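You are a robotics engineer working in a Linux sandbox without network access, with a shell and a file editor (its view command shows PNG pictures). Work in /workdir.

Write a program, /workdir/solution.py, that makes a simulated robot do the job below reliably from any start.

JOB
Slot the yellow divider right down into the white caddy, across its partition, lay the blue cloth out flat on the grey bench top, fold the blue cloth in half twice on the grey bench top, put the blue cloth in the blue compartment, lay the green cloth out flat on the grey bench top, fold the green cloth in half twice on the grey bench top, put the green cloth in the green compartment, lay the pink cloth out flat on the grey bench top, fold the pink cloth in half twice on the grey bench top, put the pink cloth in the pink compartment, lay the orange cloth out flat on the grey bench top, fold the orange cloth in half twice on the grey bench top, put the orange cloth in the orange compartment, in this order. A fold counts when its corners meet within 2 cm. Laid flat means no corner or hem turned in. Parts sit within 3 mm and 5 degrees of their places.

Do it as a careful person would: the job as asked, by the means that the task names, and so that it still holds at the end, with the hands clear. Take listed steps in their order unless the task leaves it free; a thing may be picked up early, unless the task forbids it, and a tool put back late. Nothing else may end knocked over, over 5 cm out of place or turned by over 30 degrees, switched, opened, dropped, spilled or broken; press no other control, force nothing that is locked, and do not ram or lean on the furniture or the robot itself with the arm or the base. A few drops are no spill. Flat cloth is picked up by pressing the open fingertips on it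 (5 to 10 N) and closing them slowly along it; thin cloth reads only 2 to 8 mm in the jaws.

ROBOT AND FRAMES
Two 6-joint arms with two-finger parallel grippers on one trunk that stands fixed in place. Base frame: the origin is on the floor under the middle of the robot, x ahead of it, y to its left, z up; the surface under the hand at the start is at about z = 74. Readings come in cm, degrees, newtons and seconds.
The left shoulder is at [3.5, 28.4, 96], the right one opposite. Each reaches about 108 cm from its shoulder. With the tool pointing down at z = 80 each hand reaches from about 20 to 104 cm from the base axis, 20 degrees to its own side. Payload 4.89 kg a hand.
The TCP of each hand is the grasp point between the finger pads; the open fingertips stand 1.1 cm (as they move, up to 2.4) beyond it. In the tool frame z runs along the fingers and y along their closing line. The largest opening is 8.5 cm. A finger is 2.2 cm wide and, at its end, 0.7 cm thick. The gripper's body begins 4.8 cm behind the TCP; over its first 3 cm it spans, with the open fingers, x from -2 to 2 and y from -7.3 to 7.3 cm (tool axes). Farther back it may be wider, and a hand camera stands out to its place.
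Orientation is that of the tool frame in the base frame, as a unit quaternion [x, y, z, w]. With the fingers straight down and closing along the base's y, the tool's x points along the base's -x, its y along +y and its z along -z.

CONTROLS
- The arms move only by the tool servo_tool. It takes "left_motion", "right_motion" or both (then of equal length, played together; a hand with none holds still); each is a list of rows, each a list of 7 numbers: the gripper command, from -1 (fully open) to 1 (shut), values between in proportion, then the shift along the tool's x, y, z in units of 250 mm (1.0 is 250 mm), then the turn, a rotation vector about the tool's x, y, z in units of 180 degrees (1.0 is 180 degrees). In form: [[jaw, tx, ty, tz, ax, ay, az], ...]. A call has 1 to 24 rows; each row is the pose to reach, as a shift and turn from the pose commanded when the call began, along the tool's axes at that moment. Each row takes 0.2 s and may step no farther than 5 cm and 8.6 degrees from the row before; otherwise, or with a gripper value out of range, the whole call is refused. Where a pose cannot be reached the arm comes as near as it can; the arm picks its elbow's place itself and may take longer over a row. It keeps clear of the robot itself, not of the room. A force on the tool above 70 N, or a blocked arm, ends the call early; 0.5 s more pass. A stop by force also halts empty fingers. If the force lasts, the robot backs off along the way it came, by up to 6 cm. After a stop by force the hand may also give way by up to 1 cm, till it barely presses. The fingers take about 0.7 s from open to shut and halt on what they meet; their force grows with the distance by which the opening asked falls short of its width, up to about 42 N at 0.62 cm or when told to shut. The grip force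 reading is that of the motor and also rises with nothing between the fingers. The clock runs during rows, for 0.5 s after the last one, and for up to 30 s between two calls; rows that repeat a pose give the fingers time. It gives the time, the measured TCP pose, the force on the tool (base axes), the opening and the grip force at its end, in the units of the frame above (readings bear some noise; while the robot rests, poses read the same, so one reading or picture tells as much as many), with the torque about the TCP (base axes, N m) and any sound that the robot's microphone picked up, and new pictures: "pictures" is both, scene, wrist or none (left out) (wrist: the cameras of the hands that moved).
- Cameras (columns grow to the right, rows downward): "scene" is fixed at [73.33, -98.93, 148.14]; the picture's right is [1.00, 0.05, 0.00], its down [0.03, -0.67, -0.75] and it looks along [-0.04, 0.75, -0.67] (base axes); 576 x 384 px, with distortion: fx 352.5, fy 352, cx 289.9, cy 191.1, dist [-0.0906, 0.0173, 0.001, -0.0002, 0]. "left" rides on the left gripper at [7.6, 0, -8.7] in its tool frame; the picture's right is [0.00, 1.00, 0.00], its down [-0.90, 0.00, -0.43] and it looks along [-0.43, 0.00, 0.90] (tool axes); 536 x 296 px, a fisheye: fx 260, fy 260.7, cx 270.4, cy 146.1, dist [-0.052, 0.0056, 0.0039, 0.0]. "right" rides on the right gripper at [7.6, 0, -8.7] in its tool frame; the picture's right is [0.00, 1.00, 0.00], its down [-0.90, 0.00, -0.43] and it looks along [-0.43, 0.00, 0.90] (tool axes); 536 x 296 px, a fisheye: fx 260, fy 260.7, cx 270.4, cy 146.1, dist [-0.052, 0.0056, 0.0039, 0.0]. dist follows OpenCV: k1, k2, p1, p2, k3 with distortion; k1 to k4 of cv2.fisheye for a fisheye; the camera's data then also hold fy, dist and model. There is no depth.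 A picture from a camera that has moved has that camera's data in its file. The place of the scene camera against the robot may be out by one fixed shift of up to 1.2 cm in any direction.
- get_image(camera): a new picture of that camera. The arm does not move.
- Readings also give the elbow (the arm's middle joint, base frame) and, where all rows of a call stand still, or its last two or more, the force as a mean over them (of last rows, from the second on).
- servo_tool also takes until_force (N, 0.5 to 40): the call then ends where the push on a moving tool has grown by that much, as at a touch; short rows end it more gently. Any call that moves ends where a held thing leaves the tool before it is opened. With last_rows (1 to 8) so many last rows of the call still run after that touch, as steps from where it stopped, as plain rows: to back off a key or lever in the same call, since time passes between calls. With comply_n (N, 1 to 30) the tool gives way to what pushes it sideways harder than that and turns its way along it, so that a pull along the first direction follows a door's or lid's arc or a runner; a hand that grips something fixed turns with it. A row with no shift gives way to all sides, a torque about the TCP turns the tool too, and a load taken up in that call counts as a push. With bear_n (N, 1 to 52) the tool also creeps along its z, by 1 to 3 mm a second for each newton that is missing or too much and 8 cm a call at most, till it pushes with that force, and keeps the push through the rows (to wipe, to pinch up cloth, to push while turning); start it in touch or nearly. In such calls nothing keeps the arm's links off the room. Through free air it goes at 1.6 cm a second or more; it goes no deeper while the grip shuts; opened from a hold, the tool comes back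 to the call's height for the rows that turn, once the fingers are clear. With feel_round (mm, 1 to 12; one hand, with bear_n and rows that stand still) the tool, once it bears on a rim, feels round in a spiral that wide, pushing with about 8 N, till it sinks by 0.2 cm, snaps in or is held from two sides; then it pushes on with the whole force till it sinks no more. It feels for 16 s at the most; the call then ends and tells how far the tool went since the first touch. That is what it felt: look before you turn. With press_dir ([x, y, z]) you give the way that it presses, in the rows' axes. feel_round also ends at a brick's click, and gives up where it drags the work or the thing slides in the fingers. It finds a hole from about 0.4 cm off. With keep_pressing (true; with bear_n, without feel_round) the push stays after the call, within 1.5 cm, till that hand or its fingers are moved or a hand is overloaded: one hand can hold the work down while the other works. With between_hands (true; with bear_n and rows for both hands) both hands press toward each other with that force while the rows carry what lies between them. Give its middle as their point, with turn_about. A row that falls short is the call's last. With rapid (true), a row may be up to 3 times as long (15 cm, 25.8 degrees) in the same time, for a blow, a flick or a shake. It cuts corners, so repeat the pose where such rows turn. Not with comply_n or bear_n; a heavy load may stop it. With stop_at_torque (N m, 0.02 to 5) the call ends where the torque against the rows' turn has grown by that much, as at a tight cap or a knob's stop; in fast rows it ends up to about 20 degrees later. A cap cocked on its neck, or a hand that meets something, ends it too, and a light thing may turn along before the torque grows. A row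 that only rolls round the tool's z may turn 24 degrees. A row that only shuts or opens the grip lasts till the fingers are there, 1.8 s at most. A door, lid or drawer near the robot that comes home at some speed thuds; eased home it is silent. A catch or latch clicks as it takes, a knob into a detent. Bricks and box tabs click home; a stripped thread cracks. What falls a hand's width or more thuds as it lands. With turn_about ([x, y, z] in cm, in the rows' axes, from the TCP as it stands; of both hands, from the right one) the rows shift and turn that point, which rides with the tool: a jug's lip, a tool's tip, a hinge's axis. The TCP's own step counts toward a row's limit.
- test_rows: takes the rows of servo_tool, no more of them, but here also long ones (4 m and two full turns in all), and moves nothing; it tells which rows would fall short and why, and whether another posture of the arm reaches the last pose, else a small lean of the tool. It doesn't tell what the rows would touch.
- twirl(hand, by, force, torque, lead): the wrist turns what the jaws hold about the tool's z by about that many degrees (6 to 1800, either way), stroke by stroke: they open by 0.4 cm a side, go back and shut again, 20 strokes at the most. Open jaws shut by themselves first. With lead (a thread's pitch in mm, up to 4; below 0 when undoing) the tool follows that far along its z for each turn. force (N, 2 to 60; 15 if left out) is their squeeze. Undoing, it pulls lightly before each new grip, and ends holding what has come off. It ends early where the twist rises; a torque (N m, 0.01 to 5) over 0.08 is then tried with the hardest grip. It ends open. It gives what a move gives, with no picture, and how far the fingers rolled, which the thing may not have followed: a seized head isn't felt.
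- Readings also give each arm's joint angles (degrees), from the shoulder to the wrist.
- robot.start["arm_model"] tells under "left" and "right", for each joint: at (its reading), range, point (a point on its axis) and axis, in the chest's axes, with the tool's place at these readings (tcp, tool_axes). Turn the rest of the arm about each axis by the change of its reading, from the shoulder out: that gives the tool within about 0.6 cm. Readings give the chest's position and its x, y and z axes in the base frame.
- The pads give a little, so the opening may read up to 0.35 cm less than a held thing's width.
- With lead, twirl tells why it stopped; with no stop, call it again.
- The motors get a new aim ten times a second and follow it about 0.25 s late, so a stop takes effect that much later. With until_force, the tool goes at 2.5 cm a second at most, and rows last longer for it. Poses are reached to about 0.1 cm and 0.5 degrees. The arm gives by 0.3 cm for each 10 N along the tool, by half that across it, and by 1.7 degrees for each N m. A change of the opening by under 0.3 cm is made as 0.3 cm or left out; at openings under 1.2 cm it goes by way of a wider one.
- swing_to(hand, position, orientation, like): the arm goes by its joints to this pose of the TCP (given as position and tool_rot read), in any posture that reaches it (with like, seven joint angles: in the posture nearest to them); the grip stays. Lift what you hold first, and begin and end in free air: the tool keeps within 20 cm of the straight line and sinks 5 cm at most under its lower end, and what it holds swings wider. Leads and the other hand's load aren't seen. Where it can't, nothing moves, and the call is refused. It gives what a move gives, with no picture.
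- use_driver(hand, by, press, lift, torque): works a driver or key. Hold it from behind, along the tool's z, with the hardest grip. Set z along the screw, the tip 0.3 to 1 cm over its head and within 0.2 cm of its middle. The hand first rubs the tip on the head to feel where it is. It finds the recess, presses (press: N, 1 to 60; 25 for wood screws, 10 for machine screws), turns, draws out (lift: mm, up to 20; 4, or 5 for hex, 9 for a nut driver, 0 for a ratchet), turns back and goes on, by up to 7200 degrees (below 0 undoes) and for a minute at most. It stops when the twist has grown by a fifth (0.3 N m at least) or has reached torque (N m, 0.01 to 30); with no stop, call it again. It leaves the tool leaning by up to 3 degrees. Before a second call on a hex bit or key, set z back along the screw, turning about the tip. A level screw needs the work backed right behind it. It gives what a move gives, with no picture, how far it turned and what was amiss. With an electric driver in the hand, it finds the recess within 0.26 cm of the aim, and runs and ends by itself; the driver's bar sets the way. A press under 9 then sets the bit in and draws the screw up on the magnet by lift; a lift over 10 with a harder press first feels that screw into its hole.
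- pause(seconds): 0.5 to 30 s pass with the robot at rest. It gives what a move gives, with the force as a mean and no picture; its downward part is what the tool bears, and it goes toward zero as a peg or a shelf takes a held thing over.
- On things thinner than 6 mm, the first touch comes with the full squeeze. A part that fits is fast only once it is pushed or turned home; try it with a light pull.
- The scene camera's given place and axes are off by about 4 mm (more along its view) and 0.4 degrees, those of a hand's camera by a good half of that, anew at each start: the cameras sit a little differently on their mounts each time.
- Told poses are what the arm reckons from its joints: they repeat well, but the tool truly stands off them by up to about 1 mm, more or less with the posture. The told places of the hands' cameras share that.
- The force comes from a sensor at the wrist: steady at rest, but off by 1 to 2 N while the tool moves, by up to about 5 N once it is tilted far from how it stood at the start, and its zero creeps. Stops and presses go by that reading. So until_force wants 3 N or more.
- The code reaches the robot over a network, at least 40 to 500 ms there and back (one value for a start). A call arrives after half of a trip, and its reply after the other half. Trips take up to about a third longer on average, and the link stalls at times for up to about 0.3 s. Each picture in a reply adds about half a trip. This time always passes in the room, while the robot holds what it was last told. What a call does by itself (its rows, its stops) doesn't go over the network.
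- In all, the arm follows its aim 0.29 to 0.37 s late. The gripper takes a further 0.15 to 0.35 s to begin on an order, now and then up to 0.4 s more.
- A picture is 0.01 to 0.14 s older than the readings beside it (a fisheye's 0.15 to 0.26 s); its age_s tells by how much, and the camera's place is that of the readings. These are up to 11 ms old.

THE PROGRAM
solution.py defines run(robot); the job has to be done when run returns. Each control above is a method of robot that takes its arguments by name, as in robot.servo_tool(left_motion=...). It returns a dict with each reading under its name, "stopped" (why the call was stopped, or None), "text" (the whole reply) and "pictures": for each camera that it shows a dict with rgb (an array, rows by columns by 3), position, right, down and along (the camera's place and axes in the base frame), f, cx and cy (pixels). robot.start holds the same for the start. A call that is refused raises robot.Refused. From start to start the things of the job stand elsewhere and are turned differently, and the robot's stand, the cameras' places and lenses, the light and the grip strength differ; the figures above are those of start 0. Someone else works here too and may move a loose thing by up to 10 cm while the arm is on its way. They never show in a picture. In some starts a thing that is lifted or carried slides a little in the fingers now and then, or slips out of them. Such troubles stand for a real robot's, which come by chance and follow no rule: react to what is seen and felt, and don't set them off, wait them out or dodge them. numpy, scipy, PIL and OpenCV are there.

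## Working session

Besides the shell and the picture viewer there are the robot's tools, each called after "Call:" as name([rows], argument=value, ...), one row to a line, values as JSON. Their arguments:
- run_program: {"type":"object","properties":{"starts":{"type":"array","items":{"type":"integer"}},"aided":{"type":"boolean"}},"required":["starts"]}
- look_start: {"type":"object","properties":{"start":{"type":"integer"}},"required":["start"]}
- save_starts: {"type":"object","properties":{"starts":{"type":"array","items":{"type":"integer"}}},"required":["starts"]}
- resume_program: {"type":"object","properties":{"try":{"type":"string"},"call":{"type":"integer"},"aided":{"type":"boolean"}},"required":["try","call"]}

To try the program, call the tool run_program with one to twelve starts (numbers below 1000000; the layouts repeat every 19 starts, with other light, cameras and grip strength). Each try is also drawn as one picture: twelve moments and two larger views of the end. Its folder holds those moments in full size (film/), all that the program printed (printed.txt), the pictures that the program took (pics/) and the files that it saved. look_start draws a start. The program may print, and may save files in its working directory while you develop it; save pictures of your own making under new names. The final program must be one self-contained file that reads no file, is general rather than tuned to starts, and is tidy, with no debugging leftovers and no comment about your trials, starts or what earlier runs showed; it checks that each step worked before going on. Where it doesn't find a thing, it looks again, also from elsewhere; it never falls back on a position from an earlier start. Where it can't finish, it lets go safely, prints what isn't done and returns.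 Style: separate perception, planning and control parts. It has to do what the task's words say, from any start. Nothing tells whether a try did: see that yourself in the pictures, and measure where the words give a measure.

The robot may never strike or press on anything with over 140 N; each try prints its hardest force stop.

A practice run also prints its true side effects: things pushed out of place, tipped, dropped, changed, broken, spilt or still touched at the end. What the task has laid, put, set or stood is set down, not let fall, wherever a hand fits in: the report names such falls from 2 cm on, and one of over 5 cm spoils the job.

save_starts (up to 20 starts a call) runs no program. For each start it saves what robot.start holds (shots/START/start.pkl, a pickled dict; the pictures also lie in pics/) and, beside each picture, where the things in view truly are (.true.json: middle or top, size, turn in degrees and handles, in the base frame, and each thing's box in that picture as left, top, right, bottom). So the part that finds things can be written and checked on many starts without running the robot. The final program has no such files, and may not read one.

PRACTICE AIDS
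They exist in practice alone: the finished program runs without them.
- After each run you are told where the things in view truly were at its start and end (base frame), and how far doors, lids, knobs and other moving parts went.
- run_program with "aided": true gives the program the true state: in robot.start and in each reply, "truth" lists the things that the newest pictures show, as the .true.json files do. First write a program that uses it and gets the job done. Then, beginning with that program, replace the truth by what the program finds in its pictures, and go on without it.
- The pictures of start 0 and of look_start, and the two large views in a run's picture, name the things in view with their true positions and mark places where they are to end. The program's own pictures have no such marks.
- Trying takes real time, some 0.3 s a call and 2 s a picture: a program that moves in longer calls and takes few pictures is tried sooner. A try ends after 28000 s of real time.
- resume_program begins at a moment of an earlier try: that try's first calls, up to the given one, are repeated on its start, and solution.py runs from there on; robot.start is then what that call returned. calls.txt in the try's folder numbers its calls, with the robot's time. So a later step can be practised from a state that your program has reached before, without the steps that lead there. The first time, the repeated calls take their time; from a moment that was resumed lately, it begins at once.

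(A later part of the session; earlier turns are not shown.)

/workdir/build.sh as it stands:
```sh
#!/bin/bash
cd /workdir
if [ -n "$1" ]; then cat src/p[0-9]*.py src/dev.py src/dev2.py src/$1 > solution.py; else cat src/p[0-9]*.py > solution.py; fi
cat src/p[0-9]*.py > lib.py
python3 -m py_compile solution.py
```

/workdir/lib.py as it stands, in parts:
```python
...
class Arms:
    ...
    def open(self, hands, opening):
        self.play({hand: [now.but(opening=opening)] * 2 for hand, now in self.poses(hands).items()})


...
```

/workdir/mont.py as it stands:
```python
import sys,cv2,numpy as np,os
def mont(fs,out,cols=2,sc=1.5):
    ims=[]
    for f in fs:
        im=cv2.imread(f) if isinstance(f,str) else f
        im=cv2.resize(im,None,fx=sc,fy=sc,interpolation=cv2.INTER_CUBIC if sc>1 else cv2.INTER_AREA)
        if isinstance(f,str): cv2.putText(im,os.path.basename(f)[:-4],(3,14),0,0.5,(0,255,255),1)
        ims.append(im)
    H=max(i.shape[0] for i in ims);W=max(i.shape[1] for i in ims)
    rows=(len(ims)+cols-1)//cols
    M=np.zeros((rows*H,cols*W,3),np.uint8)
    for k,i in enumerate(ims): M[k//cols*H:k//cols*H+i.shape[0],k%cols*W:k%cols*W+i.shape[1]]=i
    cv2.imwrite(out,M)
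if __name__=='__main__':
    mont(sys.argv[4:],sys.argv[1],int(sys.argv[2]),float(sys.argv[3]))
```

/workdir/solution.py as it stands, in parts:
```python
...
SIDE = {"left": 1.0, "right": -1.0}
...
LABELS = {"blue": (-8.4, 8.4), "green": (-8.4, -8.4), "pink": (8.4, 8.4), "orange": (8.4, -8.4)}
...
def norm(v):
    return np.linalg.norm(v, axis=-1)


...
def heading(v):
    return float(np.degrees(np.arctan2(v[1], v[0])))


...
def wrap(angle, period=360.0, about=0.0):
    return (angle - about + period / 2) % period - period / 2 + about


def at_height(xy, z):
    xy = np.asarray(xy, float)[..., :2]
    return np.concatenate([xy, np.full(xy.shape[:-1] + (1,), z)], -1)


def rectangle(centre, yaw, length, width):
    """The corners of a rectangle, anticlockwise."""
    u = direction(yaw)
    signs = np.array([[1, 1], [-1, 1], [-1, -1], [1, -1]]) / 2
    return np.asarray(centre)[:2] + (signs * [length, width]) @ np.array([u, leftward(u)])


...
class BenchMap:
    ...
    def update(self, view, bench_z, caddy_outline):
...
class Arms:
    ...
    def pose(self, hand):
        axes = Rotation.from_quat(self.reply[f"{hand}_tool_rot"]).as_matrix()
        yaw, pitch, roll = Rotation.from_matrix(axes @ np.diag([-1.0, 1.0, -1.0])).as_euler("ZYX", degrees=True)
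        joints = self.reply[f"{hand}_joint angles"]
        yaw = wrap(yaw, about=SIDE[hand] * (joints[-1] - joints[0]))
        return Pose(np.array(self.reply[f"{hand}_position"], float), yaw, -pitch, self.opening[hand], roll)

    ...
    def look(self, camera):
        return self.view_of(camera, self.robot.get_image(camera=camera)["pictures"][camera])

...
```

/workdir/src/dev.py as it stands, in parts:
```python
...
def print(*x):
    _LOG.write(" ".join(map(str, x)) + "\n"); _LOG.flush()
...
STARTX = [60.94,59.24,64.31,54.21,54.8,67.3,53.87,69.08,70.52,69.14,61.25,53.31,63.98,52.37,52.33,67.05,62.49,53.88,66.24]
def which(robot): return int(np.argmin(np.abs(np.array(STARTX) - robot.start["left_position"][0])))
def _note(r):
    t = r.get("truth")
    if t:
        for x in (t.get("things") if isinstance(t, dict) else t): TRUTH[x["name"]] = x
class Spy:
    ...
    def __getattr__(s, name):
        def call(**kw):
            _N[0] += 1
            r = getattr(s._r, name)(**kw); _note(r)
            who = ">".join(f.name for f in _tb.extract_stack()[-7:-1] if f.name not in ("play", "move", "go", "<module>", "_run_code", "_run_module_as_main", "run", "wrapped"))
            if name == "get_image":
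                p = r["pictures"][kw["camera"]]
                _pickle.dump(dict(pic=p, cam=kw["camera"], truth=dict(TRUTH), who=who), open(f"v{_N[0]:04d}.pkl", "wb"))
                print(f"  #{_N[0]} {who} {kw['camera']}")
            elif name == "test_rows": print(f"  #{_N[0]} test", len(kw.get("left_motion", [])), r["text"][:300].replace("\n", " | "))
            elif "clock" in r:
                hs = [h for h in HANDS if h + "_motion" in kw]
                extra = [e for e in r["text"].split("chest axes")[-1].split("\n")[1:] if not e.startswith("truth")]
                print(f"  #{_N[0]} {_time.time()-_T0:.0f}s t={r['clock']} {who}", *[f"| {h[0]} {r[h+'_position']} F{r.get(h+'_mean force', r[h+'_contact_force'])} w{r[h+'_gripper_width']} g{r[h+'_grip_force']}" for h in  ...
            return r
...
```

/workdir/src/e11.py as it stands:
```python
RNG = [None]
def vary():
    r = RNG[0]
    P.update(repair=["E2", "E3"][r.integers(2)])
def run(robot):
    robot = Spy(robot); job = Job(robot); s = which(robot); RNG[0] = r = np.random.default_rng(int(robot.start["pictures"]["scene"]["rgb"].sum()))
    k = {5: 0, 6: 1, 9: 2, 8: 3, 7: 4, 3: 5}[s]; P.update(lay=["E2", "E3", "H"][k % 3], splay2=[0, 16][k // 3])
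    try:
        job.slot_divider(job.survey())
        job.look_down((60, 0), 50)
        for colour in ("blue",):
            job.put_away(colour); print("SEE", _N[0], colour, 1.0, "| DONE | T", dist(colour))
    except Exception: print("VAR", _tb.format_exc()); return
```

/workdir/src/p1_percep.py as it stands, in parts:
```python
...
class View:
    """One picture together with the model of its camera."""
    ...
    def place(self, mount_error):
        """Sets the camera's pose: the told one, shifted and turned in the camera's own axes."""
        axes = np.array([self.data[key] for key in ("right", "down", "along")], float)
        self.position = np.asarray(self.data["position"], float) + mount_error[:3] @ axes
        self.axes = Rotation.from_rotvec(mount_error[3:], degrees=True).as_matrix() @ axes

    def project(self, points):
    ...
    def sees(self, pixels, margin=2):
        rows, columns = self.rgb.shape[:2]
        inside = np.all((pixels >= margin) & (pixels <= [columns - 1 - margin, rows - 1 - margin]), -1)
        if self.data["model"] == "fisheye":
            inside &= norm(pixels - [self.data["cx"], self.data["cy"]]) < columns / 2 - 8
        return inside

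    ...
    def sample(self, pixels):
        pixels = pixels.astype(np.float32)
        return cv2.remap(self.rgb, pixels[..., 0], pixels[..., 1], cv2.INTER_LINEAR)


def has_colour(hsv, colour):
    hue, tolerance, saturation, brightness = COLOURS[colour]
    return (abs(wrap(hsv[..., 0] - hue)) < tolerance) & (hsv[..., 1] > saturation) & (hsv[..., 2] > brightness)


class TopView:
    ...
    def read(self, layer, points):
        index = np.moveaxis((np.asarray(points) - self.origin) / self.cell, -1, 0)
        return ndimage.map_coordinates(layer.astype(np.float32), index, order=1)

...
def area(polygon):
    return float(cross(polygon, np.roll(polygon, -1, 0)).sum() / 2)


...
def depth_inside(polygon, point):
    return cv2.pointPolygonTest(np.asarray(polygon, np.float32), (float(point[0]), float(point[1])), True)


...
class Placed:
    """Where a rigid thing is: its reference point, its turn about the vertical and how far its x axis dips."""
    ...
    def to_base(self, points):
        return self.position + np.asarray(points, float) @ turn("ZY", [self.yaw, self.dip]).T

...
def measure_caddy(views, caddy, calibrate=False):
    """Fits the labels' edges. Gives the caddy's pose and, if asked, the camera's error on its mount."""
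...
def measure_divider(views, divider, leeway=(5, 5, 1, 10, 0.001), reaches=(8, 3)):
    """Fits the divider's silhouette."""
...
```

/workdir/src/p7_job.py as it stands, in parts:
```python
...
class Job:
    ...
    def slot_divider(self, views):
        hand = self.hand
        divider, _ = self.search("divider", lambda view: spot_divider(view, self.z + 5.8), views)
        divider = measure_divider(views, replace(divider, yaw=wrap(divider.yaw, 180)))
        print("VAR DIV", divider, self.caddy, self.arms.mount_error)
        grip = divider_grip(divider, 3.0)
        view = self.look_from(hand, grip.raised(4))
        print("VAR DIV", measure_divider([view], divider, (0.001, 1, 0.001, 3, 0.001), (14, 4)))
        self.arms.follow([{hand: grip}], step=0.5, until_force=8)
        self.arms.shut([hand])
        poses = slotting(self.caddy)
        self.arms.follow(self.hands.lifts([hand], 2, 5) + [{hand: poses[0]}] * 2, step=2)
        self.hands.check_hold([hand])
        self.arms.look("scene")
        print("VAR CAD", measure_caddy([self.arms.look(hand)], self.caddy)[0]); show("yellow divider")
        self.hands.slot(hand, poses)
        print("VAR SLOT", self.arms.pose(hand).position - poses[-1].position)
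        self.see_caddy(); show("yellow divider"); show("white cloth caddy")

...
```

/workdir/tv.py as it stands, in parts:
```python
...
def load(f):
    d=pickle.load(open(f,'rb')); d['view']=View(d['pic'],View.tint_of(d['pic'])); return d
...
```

Call:
run_program(starts=[98,100,101,102,103,104], aided=true)

```text
start 98: the program crashed; ended at 0 s after 0 calls; force stops 0; side effects: none; picture: runs/012_start98/film.png
truly, at the start (base frame, cm): yellow divider middle [49.0, -21.0, 77.2], turned -90.0 degrees; blue cloth middle [39.7, 20.2, 75.8], its own corners [[44.8, 21.9, 74.1], [37.1, 24.3, 74.1], [30.1, 11.2, 74.3], [50.0, 14.9, 74.1]], 36% lying open; grey bench top top [55.0, -12.7, 74.0], turned -90.0 degrees; blue compartment top [40.6, -33.6, 74.4], turned -90.0 degrees; green cloth middle [60.5, 28.4, 75.6], its own corners [[64.4, 20.8, 74.1], [68.2, 32.6, 75.7], [51.0, 37.6, 74.1], [49.9, 19.9, 76.7]], 46% lying open; green compartment top [40.6, -50.4, 74.4], turned -90.0 degrees; pink cloth middle [67.0, 11.4, 75.5], its own corners [[63.3, 19.5, 74.1], [63.6, 12.1, 74.1], [72.3, -0.1, 74.1], [75.3, 4.7, 74.8]], 24% lying open; pink compartment top [57.4, -33.6, 74.4], turned -90.0 degrees; orange cloth middle [71.2, -12.5, 75.5], its own corners [[69.2, -3.4, 74.1], [75.4, -11.4, 74.1], [76.0, -22.7, 74.5], [59.4, -9.6, 74.1]], 38% lying open; orange compartment top [57.4, -50.4, 74.4], turned -90.0 degrees; white cloth caddy middle [49.0, -42.0, 76.0], turned -90.0 degrees; divider stand middle [49.0, -21.0, 75.1], turned -90.0 degrees
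truly, at the end (base frame, cm): yellow divider middle [49.0, -21.0, 77.2], turned -90.0 degrees; blue cloth middle [39.7, 20.2, 75.8], its own corners [[44.8, 21.9, 74.1], [37.1, 24.3, 74.1], [30.1, 11.2, 74.3], [50.0, 14.9, 74.1]], 36% lying open; grey bench top top [55.0, -12.7, 74.0], turned -90.0 degrees; blue compartment top [40.6, -33.6, 74.4], turned -90.0 degrees; green cloth middle [60.5, 28.4, 75.6], its own corners [[64.4, 20.8, 74.1], [68.2, 32.6, 75.7], [51.0, 37.6, 74.1], [49.9, 19.9, 76.7]], 46% lying open; green compartment top [40.6, -50.4, 74.4], turned -90.0 degrees; pink cloth middle [67.0, 11.4, 75.5], its own corners [[63.3, 19.5, 74.1], [63.6, 12.1, 74.1], [72.3, -0.1, 74.1], [75.3, 4.7, 74.8]], 24% lying open; pink compartment top [57.4, -33.6, 74.4], turned -90.0 degrees; orange cloth middle [71.2, -12.5, 75.5], its own corners [[69.2, -3.4, 74.1], [75.4, -11.4, 74.1], [76.0, -22.7, 74.5], [59.4, -9.6, 74.1]], 38% lying open; orange compartment top [57.4, -50.4, 74.4], turned -90.0 degrees; white cloth caddy middle [49.0, -42.0, 76.0], turned -90.0 degrees; divider stand middle [49.0, -21.0, 75.1], turned -90.0 degrees
Traceback (most recent call last):
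  File "solution.py", line 1414, in run
    k = {5: 0, 6: 1, 9: 2, 8: 3, 7: 4, 3: 5}[s]; P.update(lay=["E2", "E3", "H"][k % 3], splay2=[0, 16][k // 3])
        ~~~~~~~~~~~~~~~~~~~~~~~~~~~~~~~~~~~~^^^
KeyError: 13

start 100: the program crashed; ended at 0 s after 0 calls; force stops 0; side effects: none; picture: runs/012_start100/film.png
truly, at the start (base frame, cm): yellow divider middle [59.0, -21.0, 77.2], turned -90.0 degrees; blue cloth middle [49.7, 20.2, 75.8], its own corners [[54.8, 21.9, 74.1], [47.1, 24.4, 74.1], [40.1, 11.2, 74.3], [60.0, 14.9, 74.1]], 36% lying open; grey bench top top [65.0, -12.7, 74.0], turned -90.0 degrees; blue compartment top [50.6, -33.6, 74.4], turned -90.0 degrees; green cloth middle [68.7, 31.4, 75.6], its own corners [[72.4, 31.2, 74.1], [70.9, 25.7, 75.1], [74.0, 28.1, 77.6], [72.6, 41.5, 74.1]], 23% lying open; green compartment top [50.6, -50.4, 74.4], turned -90.0 degrees; pink cloth middle [82.3, 12.7, 75.6], its own corners [[77.6, 19.3, 74.1], [76.0, 10.8, 74.1], [89.5, 2.1, 74.1], [92.6, 12.0, 74.4]], 28% lying open; pink compartment top [67.4, -33.6, 74.4], turned -90.0 degrees; orange cloth middle [81.2, -12.5, 75.5], its own corners [[79.2, -3.4, 74.1], [85.4, -11.4, 74.1], [86.0, -22.7, 74.5], [69.4, -9.6, 74.1]], 38% lying open; orange compartment top [67.4, -50.4, 74.4], turned -90.0 degrees; white cloth caddy middle [59.0, -42.0, 76.0], turned -90.0 degrees; divider stand middle [59.0, -21.0, 75.1], turned -90.0 degrees
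truly, at the end (base frame, cm): yellow divider middle [59.0, -21.0, 77.2], turned -90.0 degrees; blue cloth middle [49.7, 20.2, 75.8], its own corners [[54.8, 21.9, 74.1], [47.1, 24.4, 74.1], [40.1, 11.2, 74.3], [60.0, 14.9, 74.1]], 36% lying open; grey bench top top [65.0, -12.7, 74.0], turned -90.0 degrees; blue compartment top [50.6, -33.6, 74.4], turned -90.0 degrees; green cloth middle [68.7, 31.4, 75.6], its own corners [[72.4, 31.2, 74.1], [70.9, 25.7, 75.1], [74.0, 28.1, 77.6], [72.6, 41.5, 74.1]], 23% lying open; green compartment top [50.6, -50.4, 74.4], turned -90.0 degrees; pink cloth middle [82.3, 12.7, 75.6], its own corners [[77.6, 19.3, 74.1], [76.0, 10.8, 74.1], [89.5, 2.1, 74.1], [92.6, 12.0, 74.4]], 28% lying open; pink compartment top [67.4, -33.6, 74.4], turned -90.0 degrees; orange cloth middle [81.2, -12.5, 75.5], its own corners [[79.2, -3.4, 74.1], [85.4, -11.4, 74.1], [86.0, -22.7, 74.5], [69.4, -9.6, 74.1]], 38% lying open; orange compartment top [67.4, -50.4, 74.4], turned -90.0 degrees; white cloth caddy middle [59.0, -42.0, 76.0], turned -90.0 degrees; divider stand middle [59.0, -21.0, 75.1], turned -90.0 degrees
Traceback (most recent call last):
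  File "solution.py", line 1414, in run
    k = {5: 0, 6: 1, 9: 2, 8: 3, 7: 4, 3: 5}[s]; P.update(lay=["E2", "E3", "H"][k % 3], splay2=[0, 16][k // 3])
        ~~~~~~~~~~~~~~~~~~~~~~~~~~~~~~~~~~~~^^^
KeyError: 2

start 101: the program ran to its end; ended at 23 s after 12 calls; force stops 0; side effects: none; picture: runs/012_start101/film.png
truly, at the start (base frame, cm): yellow divider middle [64.0, -11.0, 77.2], turned -90.0 degrees; blue cloth middle [54.8, 30.2, 75.8], its own corners [[59.8, 31.9, 74.1], [52.1, 34.3, 74.1], [45.1, 21.2, 74.3], [65.0, 24.9, 74.1]], 36% lying open; grey bench top top [70.0, -2.7, 74.0], turned -90.0 degrees; blue compartment top [55.6, -23.6, 74.4], turned -90.0 degrees; green cloth middle [74.6, 41.8, 75.8], its own corners [[77.4, 41.0, 74.1], [74.8, 34.7, 75.9], [80.1, 39.5, 77.0], [76.5, 53.4, 74.1]], 23% lying open; green compartment top [55.6, -40.4, 74.4], turned -90.0 degrees; pink cloth middle [87.3, 23.2, 75.5], its own corners [[83.5, 29.7, 74.1], [82.3, 21.4, 74.1], [92.1, 11.0, 74.1], [97.1, 23.5, 74.5]], 30% lying open; pink compartment top [72.4, -23.6, 74.4], turned -90.0 degrees; orange cloth middle [86.2, -2.5, 75.5], its own corners [[84.2, 6.5, 74.1], [90.4, -1.4, 74.1], [91.0, -12.7, 74.5], [74.4, 0.4, 74.1]], 38% lying open; orange compartment top [72.4, -40.4, 74.4], turned -90.0 degrees; divider stand middle [64.0, -11.0, 75.1], turned -90.0 degrees; white cloth caddy middle [64.0, -32.0, 76.0], turned -90.0 degrees
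truly, at the end (base frame, cm): yellow divider middle [64.0, -11.0, 77.2], turned -90.0 degrees; blue cloth middle [54.8, 30.2, 75.8], its own corners [[59.8, 31.9, 74.1], [52.1, 34.3, 74.1], [45.1, 21.2, 74.3], [65.0, 24.9, 74.1]], 36% lying open; grey bench top top [70.0, -2.7, 74.0], turned -90.0 degrees; blue compartment top [55.6, -23.6, 74.4], turned -90.0 degrees; green cloth middle [74.6, 41.8, 75.8], its own corners [[77.4, 41.0, 74.1], [74.8, 34.7, 75.9], [80.1, 39.5, 77.0], [76.5, 53.4, 74.1]], 23% lying open; green compartment top [55.6, -40.4, 74.4], turned -90.0 degrees; pink cloth middle [87.3, 23.2, 75.5], its own corners [[83.5, 29.7, 74.1], [82.3, 21.4, 74.1], [92.1, 11.0, 74.1], [97.1, 23.5, 74.5]], 30% lying open; pink compartment top [72.4, -23.6, 74.4], turned -90.0 degrees; orange cloth middle [86.2, -2.5, 75.5], its own corners [[84.2, 6.5, 74.1], [90.4, -1.4, 74.1], [91.0, -12.7, 74.5], [74.4, 0.4, 74.1]], 38% lying open; orange compartment top [72.4, -40.4, 74.4], turned -90.0 degrees; divider stand middle [64.0, -11.0, 75.1], turned -90.0 degrees; white cloth caddy middle [64.0, -32.0, 76.0], turned -90.0 degrees

start 102: the program crashed; ended at 0 s after 0 calls; force stops 0; side effects: none; picture: runs/012_start102/film.png
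truly, at the start (base frame, cm): yellow divider middle [69.0, -21.0, 77.2], turned -90.0 degrees; blue cloth middle [59.7, 20.2, 75.8], its own corners [[64.8, 21.9, 74.1], [57.1, 24.4, 74.1], [50.1, 11.2, 74.3], [70.0, 14.9, 74.1]], 36% lying open; grey bench top top [75.0, -12.7, 74.0], turned -90.0 degrees; blue compartment top [60.6, -33.6, 74.4], turned -90.0 degrees; green cloth middle [78.9, 31.6, 75.9], its own corners [[82.5, 31.7, 74.1], [79.4, 25.6, 77.6], [84.2, 27.3, 76.5], [82.5, 41.9, 74.1]], 23% lying open; green compartment top [60.6, -50.4, 74.4], turned -90.0 degrees; pink cloth middle [89.5, 9.6, 75.3], its own corners [[85.5, 15.8, 74.3], [85.7, 7.3, 74.1], [94.9, -1.4, 74.1], [100.4, 7.4, 74.3]], 29% lying open; pink compartment top [77.4, -33.6, 74.4], turned -90.0 degrees; orange cloth middle [91.2, -12.5, 75.5], its own corners [[89.2, -3.4, 74.1], [95.4, -11.4, 74.1], [96.0, -22.7, 74.5], [79.4, -9.6, 74.1]], 38% lying open; orange compartment top [77.4, -50.4, 74.4], turned -90.0 degrees; white cloth caddy middle [69.0, -42.0, 76.0], turned -90.0 degrees; divider stand middle [69.0, -21.0, 75.1], turned -90.0 degrees
truly, at the end (base frame, cm): yellow divider middle [69.0, -21.0, 77.2], turned -90.0 degrees; blue cloth middle [59.7, 20.2, 75.8], its own corners [[64.8, 21.9, 74.1], [57.1, 24.4, 74.1], [50.1, 11.2, 74.3], [70.0, 14.9, 74.1]], 36% lying open; grey bench top top [75.0, -12.7, 74.0], turned -90.0 degrees; blue compartment top [60.6, -33.6, 74.4], turned -90.0 degrees; green cloth middle [78.9, 31.6, 75.9], its own corners [[82.5, 31.7, 74.1], [79.4, 25.6, 77.6], [84.2, 27.3, 76.5], [82.5, 41.9, 74.1]], 23% lying open; green compartment top [60.6, -50.4, 74.4], turned -90.0 degrees; pink cloth middle [89.5, 9.6, 75.3],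 its own corners [[85.5, 15.8, 74.3], [85.7, 7.3, 74.1], [94.9, -1.4, 74.1], [100.4, 7.4, 74.3]], 29% lying open; pink compartment top [77.4, -33.6, 74.4], turned -90.0 degrees; orange cloth middle [91.2, -12.5, 75.5], its own corners [[89.2, -3.4, 74.1], [95.4, -11.4, 74.1], [96.0, -22.7, 74.5], [79.4, -9.6, 74.1]], 38% lying open; orange compartment top [77.4, -50.4, 74.4], turned -90.0 degrees; white cloth caddy middle [69.0, -42.0, 76.0], turned -90.0 degrees; divider stand middle [69.0, -21.0, 75.1], turned -90.0 degrees
Traceback (most recent call last):
  File "solution.py", line 1414, in run
    k = {5: 0, 6: 1, 9: 2, 8: 3, 7: 4, 3: 5}[s]; P.update(lay=["E2", "E3", "H"][k % 3], splay2=[0, 16][k // 3])
        ~~~~~~~~~~~~~~~~~~~~~~~~~~~~~~~~~~~~^^^
KeyError: 2

start 103: the program crashed; ended at 0 s after 0 calls; force stops 0; side effects: none; picture: runs/012_start103/film.png
truly, at the start (base frame, cm): yellow divider middle [64.0, -16.0, 77.2], turned -90.0 degrees; blue cloth middle [54.8, 25.2, 75.8], its own corners [[59.8, 26.9, 74.1], [52.1, 29.3, 74.1], [45.1, 16.2, 74.3], [65.0, 19.9, 74.1]], 36% lying open; grey bench top top [70.0, -7.7, 74.0], turned -90.0 degrees; blue compartment top [55.6, -28.6, 74.4], turned -90.0 degrees; green cloth middle [80.2, 33.5, 75.7], its own corners [[83.4, 33.5, 74.1], [79.5, 27.1, 74.4], [86.2, 29.6, 76.4], [86.4, 42.1, 74.1]], 23% lying open; green compartment top [55.6, -45.4, 74.4], turned -90.0 degrees; pink cloth middle [84.8, 13.3, 75.5], its own corners [[80.5, 20.4, 74.1], [79.2, 12.7, 74.1], [91.3, 2.4, 74.2], [93.4, 7.7, 75.2]], 25% lying open; pink compartment top [72.4, -28.6, 74.4], turned -90.0 degrees; orange cloth middle [86.2, -7.5, 75.5], its own corners [[84.2, 1.4, 74.1], [90.4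, -6.4, 74.1], [91.0, -17.7, 74.5], [74.4, -4.6, 74.1]], 38% lying open; orange compartment top [72.4, -45.4, 74.4], turned -90.0 degrees; divider stand middle [64.0, -16.0, 75.1], turned -90.0 degrees; white cloth caddy middle [64.0, -37.0, 76.0], turned -90.0 degrees
truly, at the end (base frame, cm): yellow divider middle [64.0, -16.0, 77.2], turned -90.0 degrees; blue cloth middle [54.8, 25.2, 75.8], its own corners [[59.8, 26.9, 74.1], [52.1, 29.3, 74.1], [45.1, 16.2, 74.3], [65.0, 19.9, 74.1]], 36% lying open; grey bench top top [70.0, -7.7, 74.0], turned -90.0 degrees; blue compartment top [55.6, -28.6, 74.4], turned -90.0 degrees; green cloth middle [80.2, 33.5, 75.7], its own corners [[83.4, 33.5, 74.1], [79.5, 27.1, 74.4], [86.2, 29.6, 76.4], [86.4, 42.1, 74.1]], 23% lying open; green compartment top [55.6, -45.4, 74.4], turned -90.0 degrees; pink cloth middle [84.8, 13.3, 75.5], its own corners [[80.5, 20.4, 74.1], [79.2, 12.7, 74.1], [91.3, 2.4, 74.2], [93.4, 7.7, 75.2]], 25% lying open; pink compartment top [72.4, -28.6, 74.4], turned -90.0 degrees; orange cloth middle [86.2, -7.5, 75.5], its own corners [[84.2, 1.4, 74.1], [90.4, -6.4, 74.1], [91.0, -17.7, 74.5], [74.4, -4.6, 74.1]], 38% lying open; orange compartment top [72.4, -45.4, 74.4], turned -90.0 degrees; divider stand middle [64.0, -16.0, 75.1], turned -90.0 degrees; white cloth caddy middle [64.0, -37.0, 76.0], turned -90.0 degrees
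Traceback (most recent call last):
  File "solution.py", line 1414, in run
    k = {5: 0, 6: 1, 9: 2, 8: 3, 7: 4, 3: 5}[s]; P.update(lay=["E2", "E3", "H"][k % 3], splay2=[0, 16][k // 3])
        ~~~~~~~~~~~~~~~~~~~~~~~~~~~~~~~~~~~~^^^
KeyError: 1

start 104: the program ran to its end; ended at 25 s after 12 calls; force stops 0; side effects: none; picture: runs/012_start104/film.png
truly, at the start (base frame, cm): yellow divider middle [54.0, -16.0, 77.2], turned -90.0 degrees; blue cloth middle [44.7, 25.2, 75.8], its own corners [[49.8, 26.9, 74.1], [42.1, 29.3, 74.1], [35.1, 16.2, 74.3], [55.0, 19.9, 74.1]], 36% lying open; grey bench top top [60.0, -7.7, 74.0], turned -90.0 degrees; blue compartment top [45.6, -28.6, 74.4], turned -90.0 degrees; green cloth middle [63.8, 36.5, 75.6], its own corners [[67.5, 36.3, 74.1], [65.3, 29.6, 74.3], [69.4, 35.0, 77.9], [67.6, 46.0, 74.1]], 23% lying open; green compartment top [45.6, -45.4, 74.4], turned -90.0 degrees; pink cloth middle [76.7, 16.8, 75.6], its own corners [[73.0, 23.8, 74.1], [71.6, 15.9, 74.1], [82.7, 5.8, 74.1], [85.5, 11.7, 75.4]], 24% lying open; pink compartment top [62.4, -28.6, 74.4], turned -90.0 degrees; orange cloth middle [76.2, -7.5, 75.5], its own corners [[74.2, 1.6, 74.1], [80.4, -6.4, 74.1], [81.0, -17.7, 74.5], [64.4, -4.6, 74.1]], 38% lying open; orange compartment top [62.4, -45.4, 74.4], turned -90.0 degrees; white cloth caddy middle [54.0, -37.0, 76.0], turned -90.0 degrees; divider stand middle [54.0, -16.0, 75.1], turned -90.0 degrees
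truly, at the end (base frame, cm): yellow divider middle [54.0, -16.0, 77.2], turned -90.0 degrees; blue cloth middle [44.7, 25.2, 75.8], its own corners [[49.8, 26.9, 74.1], [42.1, 29.3, 74.1], [35.1, 16.2, 74.3], [55.0, 19.9, 74.1]], 36% lying open; grey bench top top [60.0, -7.7, 74.0], turned -90.0 degrees; blue compartment top [45.6, -28.6, 74.4], turned -90.0 degrees; green cloth middle [63.8, 36.5, 75.6], its own corners [[67.5, 36.3, 74.1], [65.3, 29.6, 74.3], [69.4, 35.0, 77.9], [67.6, 46.0, 74.1]], 23% lying open; green compartment top [45.6, -45.4, 74.4], turned -90.0 degrees; pink cloth middle [76.7, 16.8, 75.6], its own corners [[73.0, 23.8, 74.1], [71.6, 15.9, 74.1], [82.7, 5.8, 74.1], [85.5, 11.7, 75.4]], 24% lying open; pink compartment top [62.4, -28.6, 74.4], turned -90.0 degrees; orange cloth middle [76.2, -7.5, 75.5], its own corners [[74.2, 1.6, 74.1], [80.4, -6.4, 74.1], [81.0, -17.7, 74.5], [64.4, -4.6, 74.1]], 38% lying open; orange compartment top [62.4, -45.4, 74.4], turned -90.0 degrees; divider stand middle [54.0, -16.0, 75.1], turned -90.0 degrees; white cloth caddy middle [54.0, -37.0, 76.0], turned -90.0 degrees
```

```bash
cd /workdir && tail -18 runs/012_start101/log.txt | cut -c1-200; python3 - <<'EOF'
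import glob,pickle
from mont import mont
mont([pickle.load(open(f,'rb'))['pic']['rgb'][...,::-1].copy() for f in sorted(glob.glob('runs/012_start101/v*.pkl'))],'v/a.png',3,1)
EOF
```

```text
  #10 survey>look_from>look right
VAR DIV Placed(position=array([ 64.09, -10.78,  77.31]), yaw=np.float64(0.15649841542862267), dip=np.float64(3.445811322328319e-05)) Placed(position=array([ 64.  , -31.79,  74.41]), yaw=np.float64(0.1
  #11 27s t=22.3 slot_divider>look_from>travel>follow | r [62.19, -10.84, 83.59] F[0.05, -0.22, -0.14] w3.01 g0.1
  #12 slot_divider>look_from>look right
VAR Traceback (most recent call last):
  File "solution.py", line 1416, in run
    job.slot_divider(job.survey())
    ~~~~~~~~~~~~~~~~^^^^^^^^^^^^^^
  File "solution.py", line 1272, in slot_divider
    print("VAR DIV", measure_divider([view], divider, (0.001, 1, 0.001, 3, 0.001), (14, 4)))
                     ~~~~~~~~~~~~~~~^^^^^^^^^^^^^^^^^^^^^^^^^^^^^^^^^^^^^^^^^^^^^^^^^^^^^^^
  File "solution.py", line 356, in measure_divider
    return fit_edges(measure, divider, leeway, reaches, 30)[0]
           ~~~~~~~~~^^^^^^^^^^^^^^^^^^^^^^^^^^^^^^^^^^^^^^^
  File "solution.py", line 308, in fit_edges
    raise Trouble("a thing is not where it was expected")
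<run_path>.Trouble: a thing is not where it was expected
```

View /workdir/v/a.png

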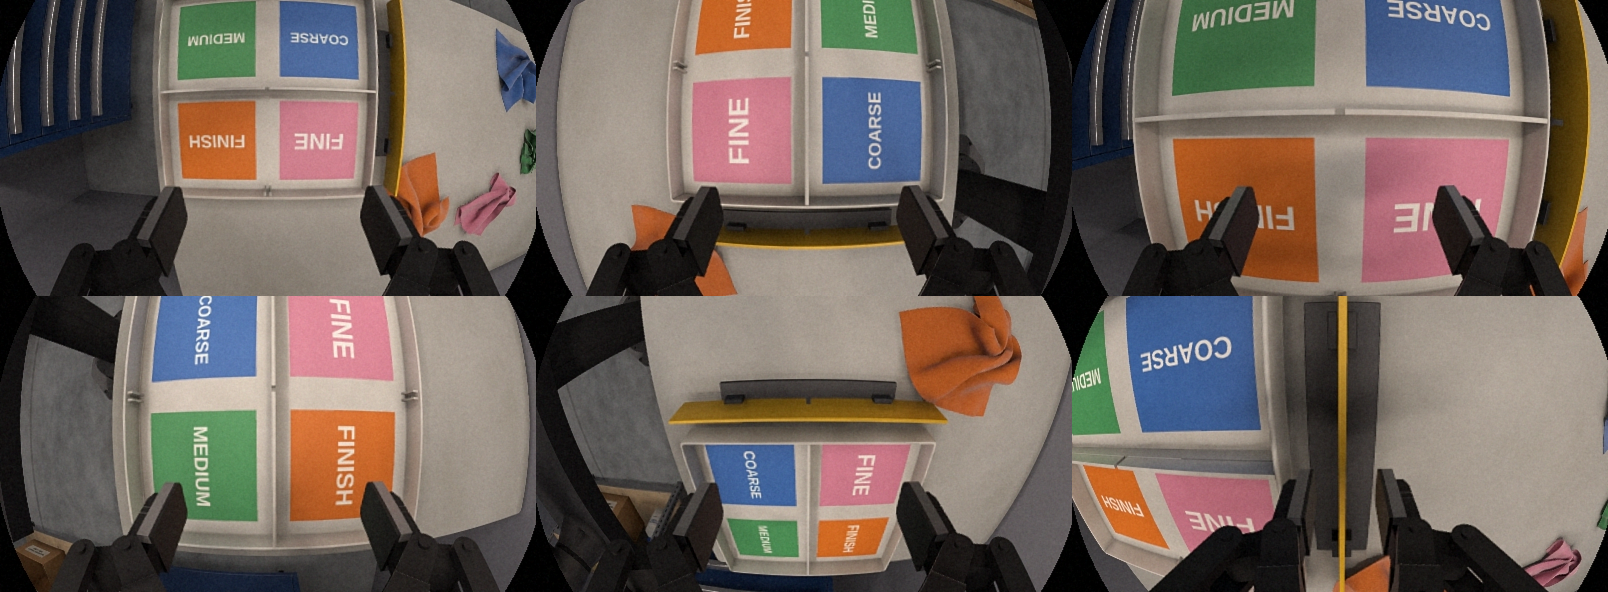

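```bash
cd /workdir && python3 - <<'EOF'
s=open('src/p1_percep.py').read()
s=s.replace('''

def has_colour''','''
    def share_of(self, colour, points):
        """How many of the points that are in view show a colour."""
        pixels = self.project(points)
        pixels = pixels[self.sees(pixels)]
        return has_colour(cv2.cvtColor(self.sample(pixels[None]), cv2.COLOR_RGB2HSV), colour).mean() if len(pixels) else 0


def has_colour''',1)
open('src/p1_percep.py','w').write(s)
s=open('src/p7_job.py').read()
s=s.replace('''measure_divider([view], divider, (0.001, 1, 0.001, 3, 0.001), (14, 4)))''','''view.share_of("yellow", divider.to_base(np.linspace((-8, 0, 2.6), (12, 0, 2.6), 40))))''')
s=s.replace('print("VAR DIV", divider, self.caddy, self.arms.mount_error)','print("VAR DIV", divider.position, round(divider.yaw, 2), self.caddy.position, round(self.caddy.yaw, 2))')
s=s.replace('measure_caddy([self.arms.look(hand)], self.caddy)[0])','measure_caddy([self.arms.look(hand)], self.caddy)[0].position)')
open('src/p7_job.py','w').write(s)
s=open('src/dev.py').read()
a=s.index('STARTX'); b=s.index('def _note')
s=s[:a]+'''def which(robot):
    x, y, _ = TRUTH["white cloth caddy"]["centre"]; return round(x - 64), round(y + 42)
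'''+s[b:]
open('src/dev.py','w').write(s)
EOF
sed -i 's/k = {5: 0, 6: 1, 9: 2, 8: 3, 7: 4, 3: 5}\[s\];/k = {(-5,0): 0, (0,10): 1, (-10,5): 2, (0,5): 3, (5,0): 4, (-15,0): 5}.get(s, 0);/' src/e11.py
cat > mock.py <<'EOF'
"""Kinematic stand-in for the robot: runs solution.py to catch coding slips."""
import sys,os,pickle,copy,runpy,numpy as np,cv2
from scipy.spatial.transform import Rotation as R
S=int(sys.argv[1]); start=pickle.load(open(f'/workdir/shots/{S}/start.pkl','rb'))
OFF=np.array([(0,0),(0,5),(-5,0),(-15,0),(-10,0),(-5,0),(0,10),(5,0),(0,5),(-10,5),(0,0),(0,-5),(-10,0),(5,5),(5,5),(-5,0),(-10,5),(-10,-5),(5,-10)][S])
os.makedirs('/tmp/mock',exist_ok=True); os.chdir('/tmp/mock'); sys.path.insert(0,'/workdir'); import solution as L
rng=np.random.default_rng(S)
COL=dict(blue=(70,105,185),green=(75,150,95),pink=(205,125,155),orange=(200,105,55),yellow=(200,150,30))
cad=np.array([64,-42])+OFF; W={'div':L.Placed(np.r_[cad+[0,21],77.2],0.)}
cl={c:L.rectangle(np.array(p)+OFF,a,19,11) for c,p,a in(('blue',(55,20),80),('green',(76,32),30),('pink',(86,10),70),('orange',(87,-11),100))}
def render(pic):
    v=L.View.__new__(L.View); v.data=pic; v.place(np.zeros(6)); im=np.full((pic['rgb'].shape[0]*3,pic['rgb'].shape[1]*3,3),60,np.uint8)
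    def poly(P,c,hull=False):
        Q=np.vstack([np.linspace(a,b,40) for a,b in zip(P,np.roll(P,-1,0))]); cv2.fillPoly(im,[np.round((v.project(Q)*3+1)*8).astype(np.int32)],c,cv2.LINE_8,3)
    poly(L.at_height(L.rectangle(np.array([78,0])+OFF,0,70,140),74),(180,180,180))
    for c,m in L.LABELS.items():
        poly(L.at_height(L.rectangle(cad+m,0,13,13),74.45),COL[c]); poly(L.at_height(L.rectangle(cad+m,0,1.5,7),74.45),(200,200,200))
    poly(L.at_height(L.rectangle(cad+[0,21],0,22,5),74.5),(50,50,50))
    for c,P in cl.items(): poly(L.at_height(P,74.2),COL[c])
    B=W['div'].to_base(L.BOX_CORNERS*L.DIVIDER_SIZE)
    for f in((0,1,5,4),(2,3,7,6),(1,3,7,5)): poly(B[list(f)],COL['yellow'])
    return cv2.resize(im,None,fx=1/3,fy=1/3,interpolation=cv2.INTER_AREA)
class Robot:
    class Refused(Exception): pass
    def __init__(s):
        s.r=dict(start); s.start=start; s.Rm={h:R.from_quat(start[h+'_tool_rot']).as_matrix() for h in L.HANDS}
        start['truth']=[dict(name='white cloth caddy',centre=[*cad,76],yaw=0)]
        for p in start['pictures'].values(): p['rgb']=render(p)
    def servo_tool(s,**k):
        r=dict(s.r); r['stopped']=None; r['pictures']={}; n=set()
        for h in L.HANDS:
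            if h+'_motion' not in k: continue
            rows=np.array(k[h+'_motion']); n.add(len(rows)); assert 1<=len(rows)<=24 and len(n)==1 and abs(rows[:,0]).max()<=1
            p0,R0=np.array(r[h+'_position']),s.Rm[h]; pp,Rp=p0,R0; j=list(r[h+'_joint angles'])
            for row in rows:
                p=p0+R0@row[1:4]*25; Rn=R0@R.from_rotvec(row[4:]*np.pi).as_matrix(); rv=R.from_matrix(Rp.T@Rn).as_rotvec(degrees=True)
                assert np.linalg.norm(p-pp)<=5 and (np.linalg.norm(rv)<=8.6 or np.linalg.norm(rv[:2])<1e-3 and abs(rv[2])<24),(p-pp,rv)
                j[-1]+=L.SIDE[h]*L.wrap(L.heading(Rn[:,0])-L.heading(Rp[:,0])); pp,Rp=p,Rn
            s.Rm[h]=Rp; r[h+'_position']=pp.round(2).tolist(); r[h+'_tool_rot']=R.from_matrix(Rp).as_quat().tolist(); r[h+'_joint angles']=j
            r[h+'_gripper_width']=max((1-rows[-1,0])*4.25,0.4)
        r['clock']=round(r['clock']+0.2*len(rows)+0.9,1)
        if k.get('until_force')==3 and len(k)==3: r['stopped']='force'
        s.r=r; return r
    def test_rows(s,**k): assert len(k['left_motion'])<=24; return dict(text='ok',stopped=None)
    def pause(s,seconds): return s.r
    def get_image(s,camera):
        p=dict(start['pictures'][camera])
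        if camera!='scene':
            M=s.Rm[camera]; p.update(position=s.r[camera+'_position']+M@[7.6,0,-8.7],right=M@[0,1,0],down=M@[-.903,0,-.43],along=M@[-.43,0,.903])
        p['rgb']=render(p); return dict(pictures={camera:p})
def hook(name,f):
    o=getattr(L.Hands,name)
    def w(self,*a,**k): r=o(self,*a,**k); f(*a); return r
    setattr(L.Hands,name,w)
def put(p,back,l,w,c=None):
    t=p.track; m=np.mean([g.xy for g in p.grips.values()],0); c=max(cl,key=lambda c:L.depth_inside(cl[c],m))
    cl[c]=L.rectangle(t.origin[:2]-back*t.way,L.heading(t.way),l,w); W['c']=c
hook('spread',lambda p:put(p,p.free-12.7,*([rng.choice([25.3,22.7]),25.3] if len(p.grips)==2 else [24,14])))
hook('fold',lambda p,*a:put(p,p.free-5.7,12.7+3*(rng.random()<0.2*(len(sys.argv)>2)),25.3 if p.track.span>15 else 12.7))
hook('stow',lambda p,*a:put(p,p.free-6,12.7,12.7))
hook('slot',lambda *a:W.update(div=L.Placed(np.r_[cad,77.0],0.)))
def stroked(t,*a):
    if 'c' in W and 540<abs(L.area(cl[W['c']])) and rng.random()<0.4: cl[W['c']]=L.rectangle(cl[W['c']].mean(0),0,25.3,25.3)
hook('stroke',stroked)
rb=Robot(); L.run(rb); print('clock',rb.r['clock'])
EOF
./build.sh e11.py; for s in 3 6 5; do python3 mock.py $s; grep -v '^  #' /tmp/mock/log.txt | cut -c1-200; done
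```

```text
clock 167.6
VAR DIV [ 49.   -20.99  77.21] 0.01 [ 49.   -42.    74.47] -0.0
VAR DIV 1.0
VAR CAD [ 48.99 -42.    74.47]
VAR SLOT [ 0. -0.  0.]
TRUE white cloth caddy [np.int64(49), np.int64(-42), 76] 0 None
SEE 27 blue 0.15 | t56 0.32
PLAN 27 [('l', 44.9, 26.2, -10.1, 0.0), ('r', 35.7, 12.8, 80.2, 0.0)] | 2 H way0 tilt0 splay0 tests1 0.0s
W [0.4, 0.4]
SPAN 25.3
SEE 37 blue 0.15 | t85 [25.2 22.6 25.2 22.6] 0.2 | T ?
STROKE [58. -6.] 0 2.8
STROKE [58. 12.] 0 2.8
SEE 45 blue 0.15 | t103 [25.3 25.3 25.2 25.2] 0.2 | T ?
PLAN 45 [('l', 47.3, 13.7, -89.9, 0.0), ('r', 47.3, -7.7, 90.1, 0.0)] | 2  way60 tilt35 splay0 tests1 0.0s
W [0.4, 0.4]
SEE 55 blue 0.4 | t124 [25.1 12.6 25.1 12.6] 0.2 | T ?
PLAN 55 [('l', 49.2, 5.3, -120.1, 16.0), ('r', 44.8, -2.3, 59.9, 16.0)] | 2 [5.3, 1.9, 16, 7, 0] way0 tilt0 splay16 tests1 0.0s
W [0.4, 0.4]
SEE 65 blue 0.7 | t145 [12.4 12.5 12.5 12.5] 0.2 | T ?
SEE 74 blue 1.0 | DONE | T ?
clock 160.0
VAR DIV [ 63.99 -10.99  77.21] 0.01 [ 64.   -32.    74.47] -0.0
VAR DIV 1.0
VAR CAD [ 63.99 -32.    74.47]
VAR SLOT [ 0. -0.  0.]
TRUE white cloth caddy [np.int64(64), np.int64(-32), 76] 0 None
SEE 27 blue 0.15 | t55 0.32
PLAN 27 [('l', 59.3, 36.0, -100.6, 10.0), ('r', 51.1, 23.4, -9.8, 10.0)] | 2 E3 way180 tilt40 splay8 tests1 0.0s
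W [0.4, 0.4]
SPAN 24.5
SEE 41 blue 0.15 | t91 [25.2 25.3 25.2 25.3] 0.2 | T ?
PLAN 41 [('l', 60.1, 21.2, -90.0, 0.0), ('r', 60.1, -0.2, 90.0, 0.0)] | 2  way120 tilt35 splay0 tests1 0.0s
W [0.4, 0.4]
SEE 52 blue 0.4 | t115 [25.1 12.6 25.1 12.6] 0.2 | T ?
PLAN 52 [('l', 57.8, 14.3, -60.0, 6.0), ('r', 62.2, 6.7, 120.0, 6.0)] | 2 [5.3, 1.9, 0, 7, 0] way-180 tilt0 splay6 tests1 0.0s
W [0.4, 0.4]
SEE 62 blue 0.7 | t138 [12.4 12.5 12.4 12.5] 0.2 | T ?
SEE 71 blue 1.0 | DONE | T ?
clock 178.1
VAR DIV [ 59.   -20.99  77.21] 0.01 [ 59.   -42.    74.47] -0.0
VAR DIV 1.0
VAR CAD [ 58.99 -42.    74.47]
VAR SLOT [ 0. -0.  0.]
TRUE white cloth caddy [np.int64(59), np.int64(-42), 76] 0 None
SEE 27 blue 0.15 | t56 0.32
PLAN 27 [('l', 48.6, 27.5, -10.4, 0.0), ('r', 52.0, 12.9, 80.6, 0.0)] | 2 E2 way180 tilt40 splay8 tests1 0.0s
W [0.4, 0.4]
SPAN 24.5
SEE 40 blue 0.15 | t90 [25.3 22.7 25.2 22.7] 0.2 | T ?
STROKE [46. 12.] -180 2.7
STROKE [46. -7.] -180 2.7
SEE 46 blue 0.15 | t104 [25.3 22.7 25.2 22.7] 0.2 | T ?
STROKE [68. -7.] 0 2.7
STROKE [68. 12.] 0 2.7
SEE 52 blue 0.15 | t119 [25.3 25.3 25.2 25.3] 0.2 | T ?
PLAN 52 [('l', 57.1, 13.2, -90.0, 0.0), ('r', 57.1, -8.2, 90.0, 0.0)] | 2  way120 tilt35 splay0 tests1 0.0s
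W [0.4, 0.4]
SEE 62 blue 0.4 | t140 [25.1 12.6 25.2 12.6] 0.2 | T ?
PLAN 62 [('l', 54.8, 5.8, -60.0, 6.0), ('r', 59.2, -1.8, 120.0, 6.0)] | 2 [5.3, 1.9, 0, 7, 0] way-180 tilt0 splay6 tests1 0.0s
W [0.4, 0.4]
SEE 72 blue 0.7 | t161 [12.4 12.5 12.4 12.5] 0.2 | T ?
SEE 80 blue 1.0 | DONE | T ?
```

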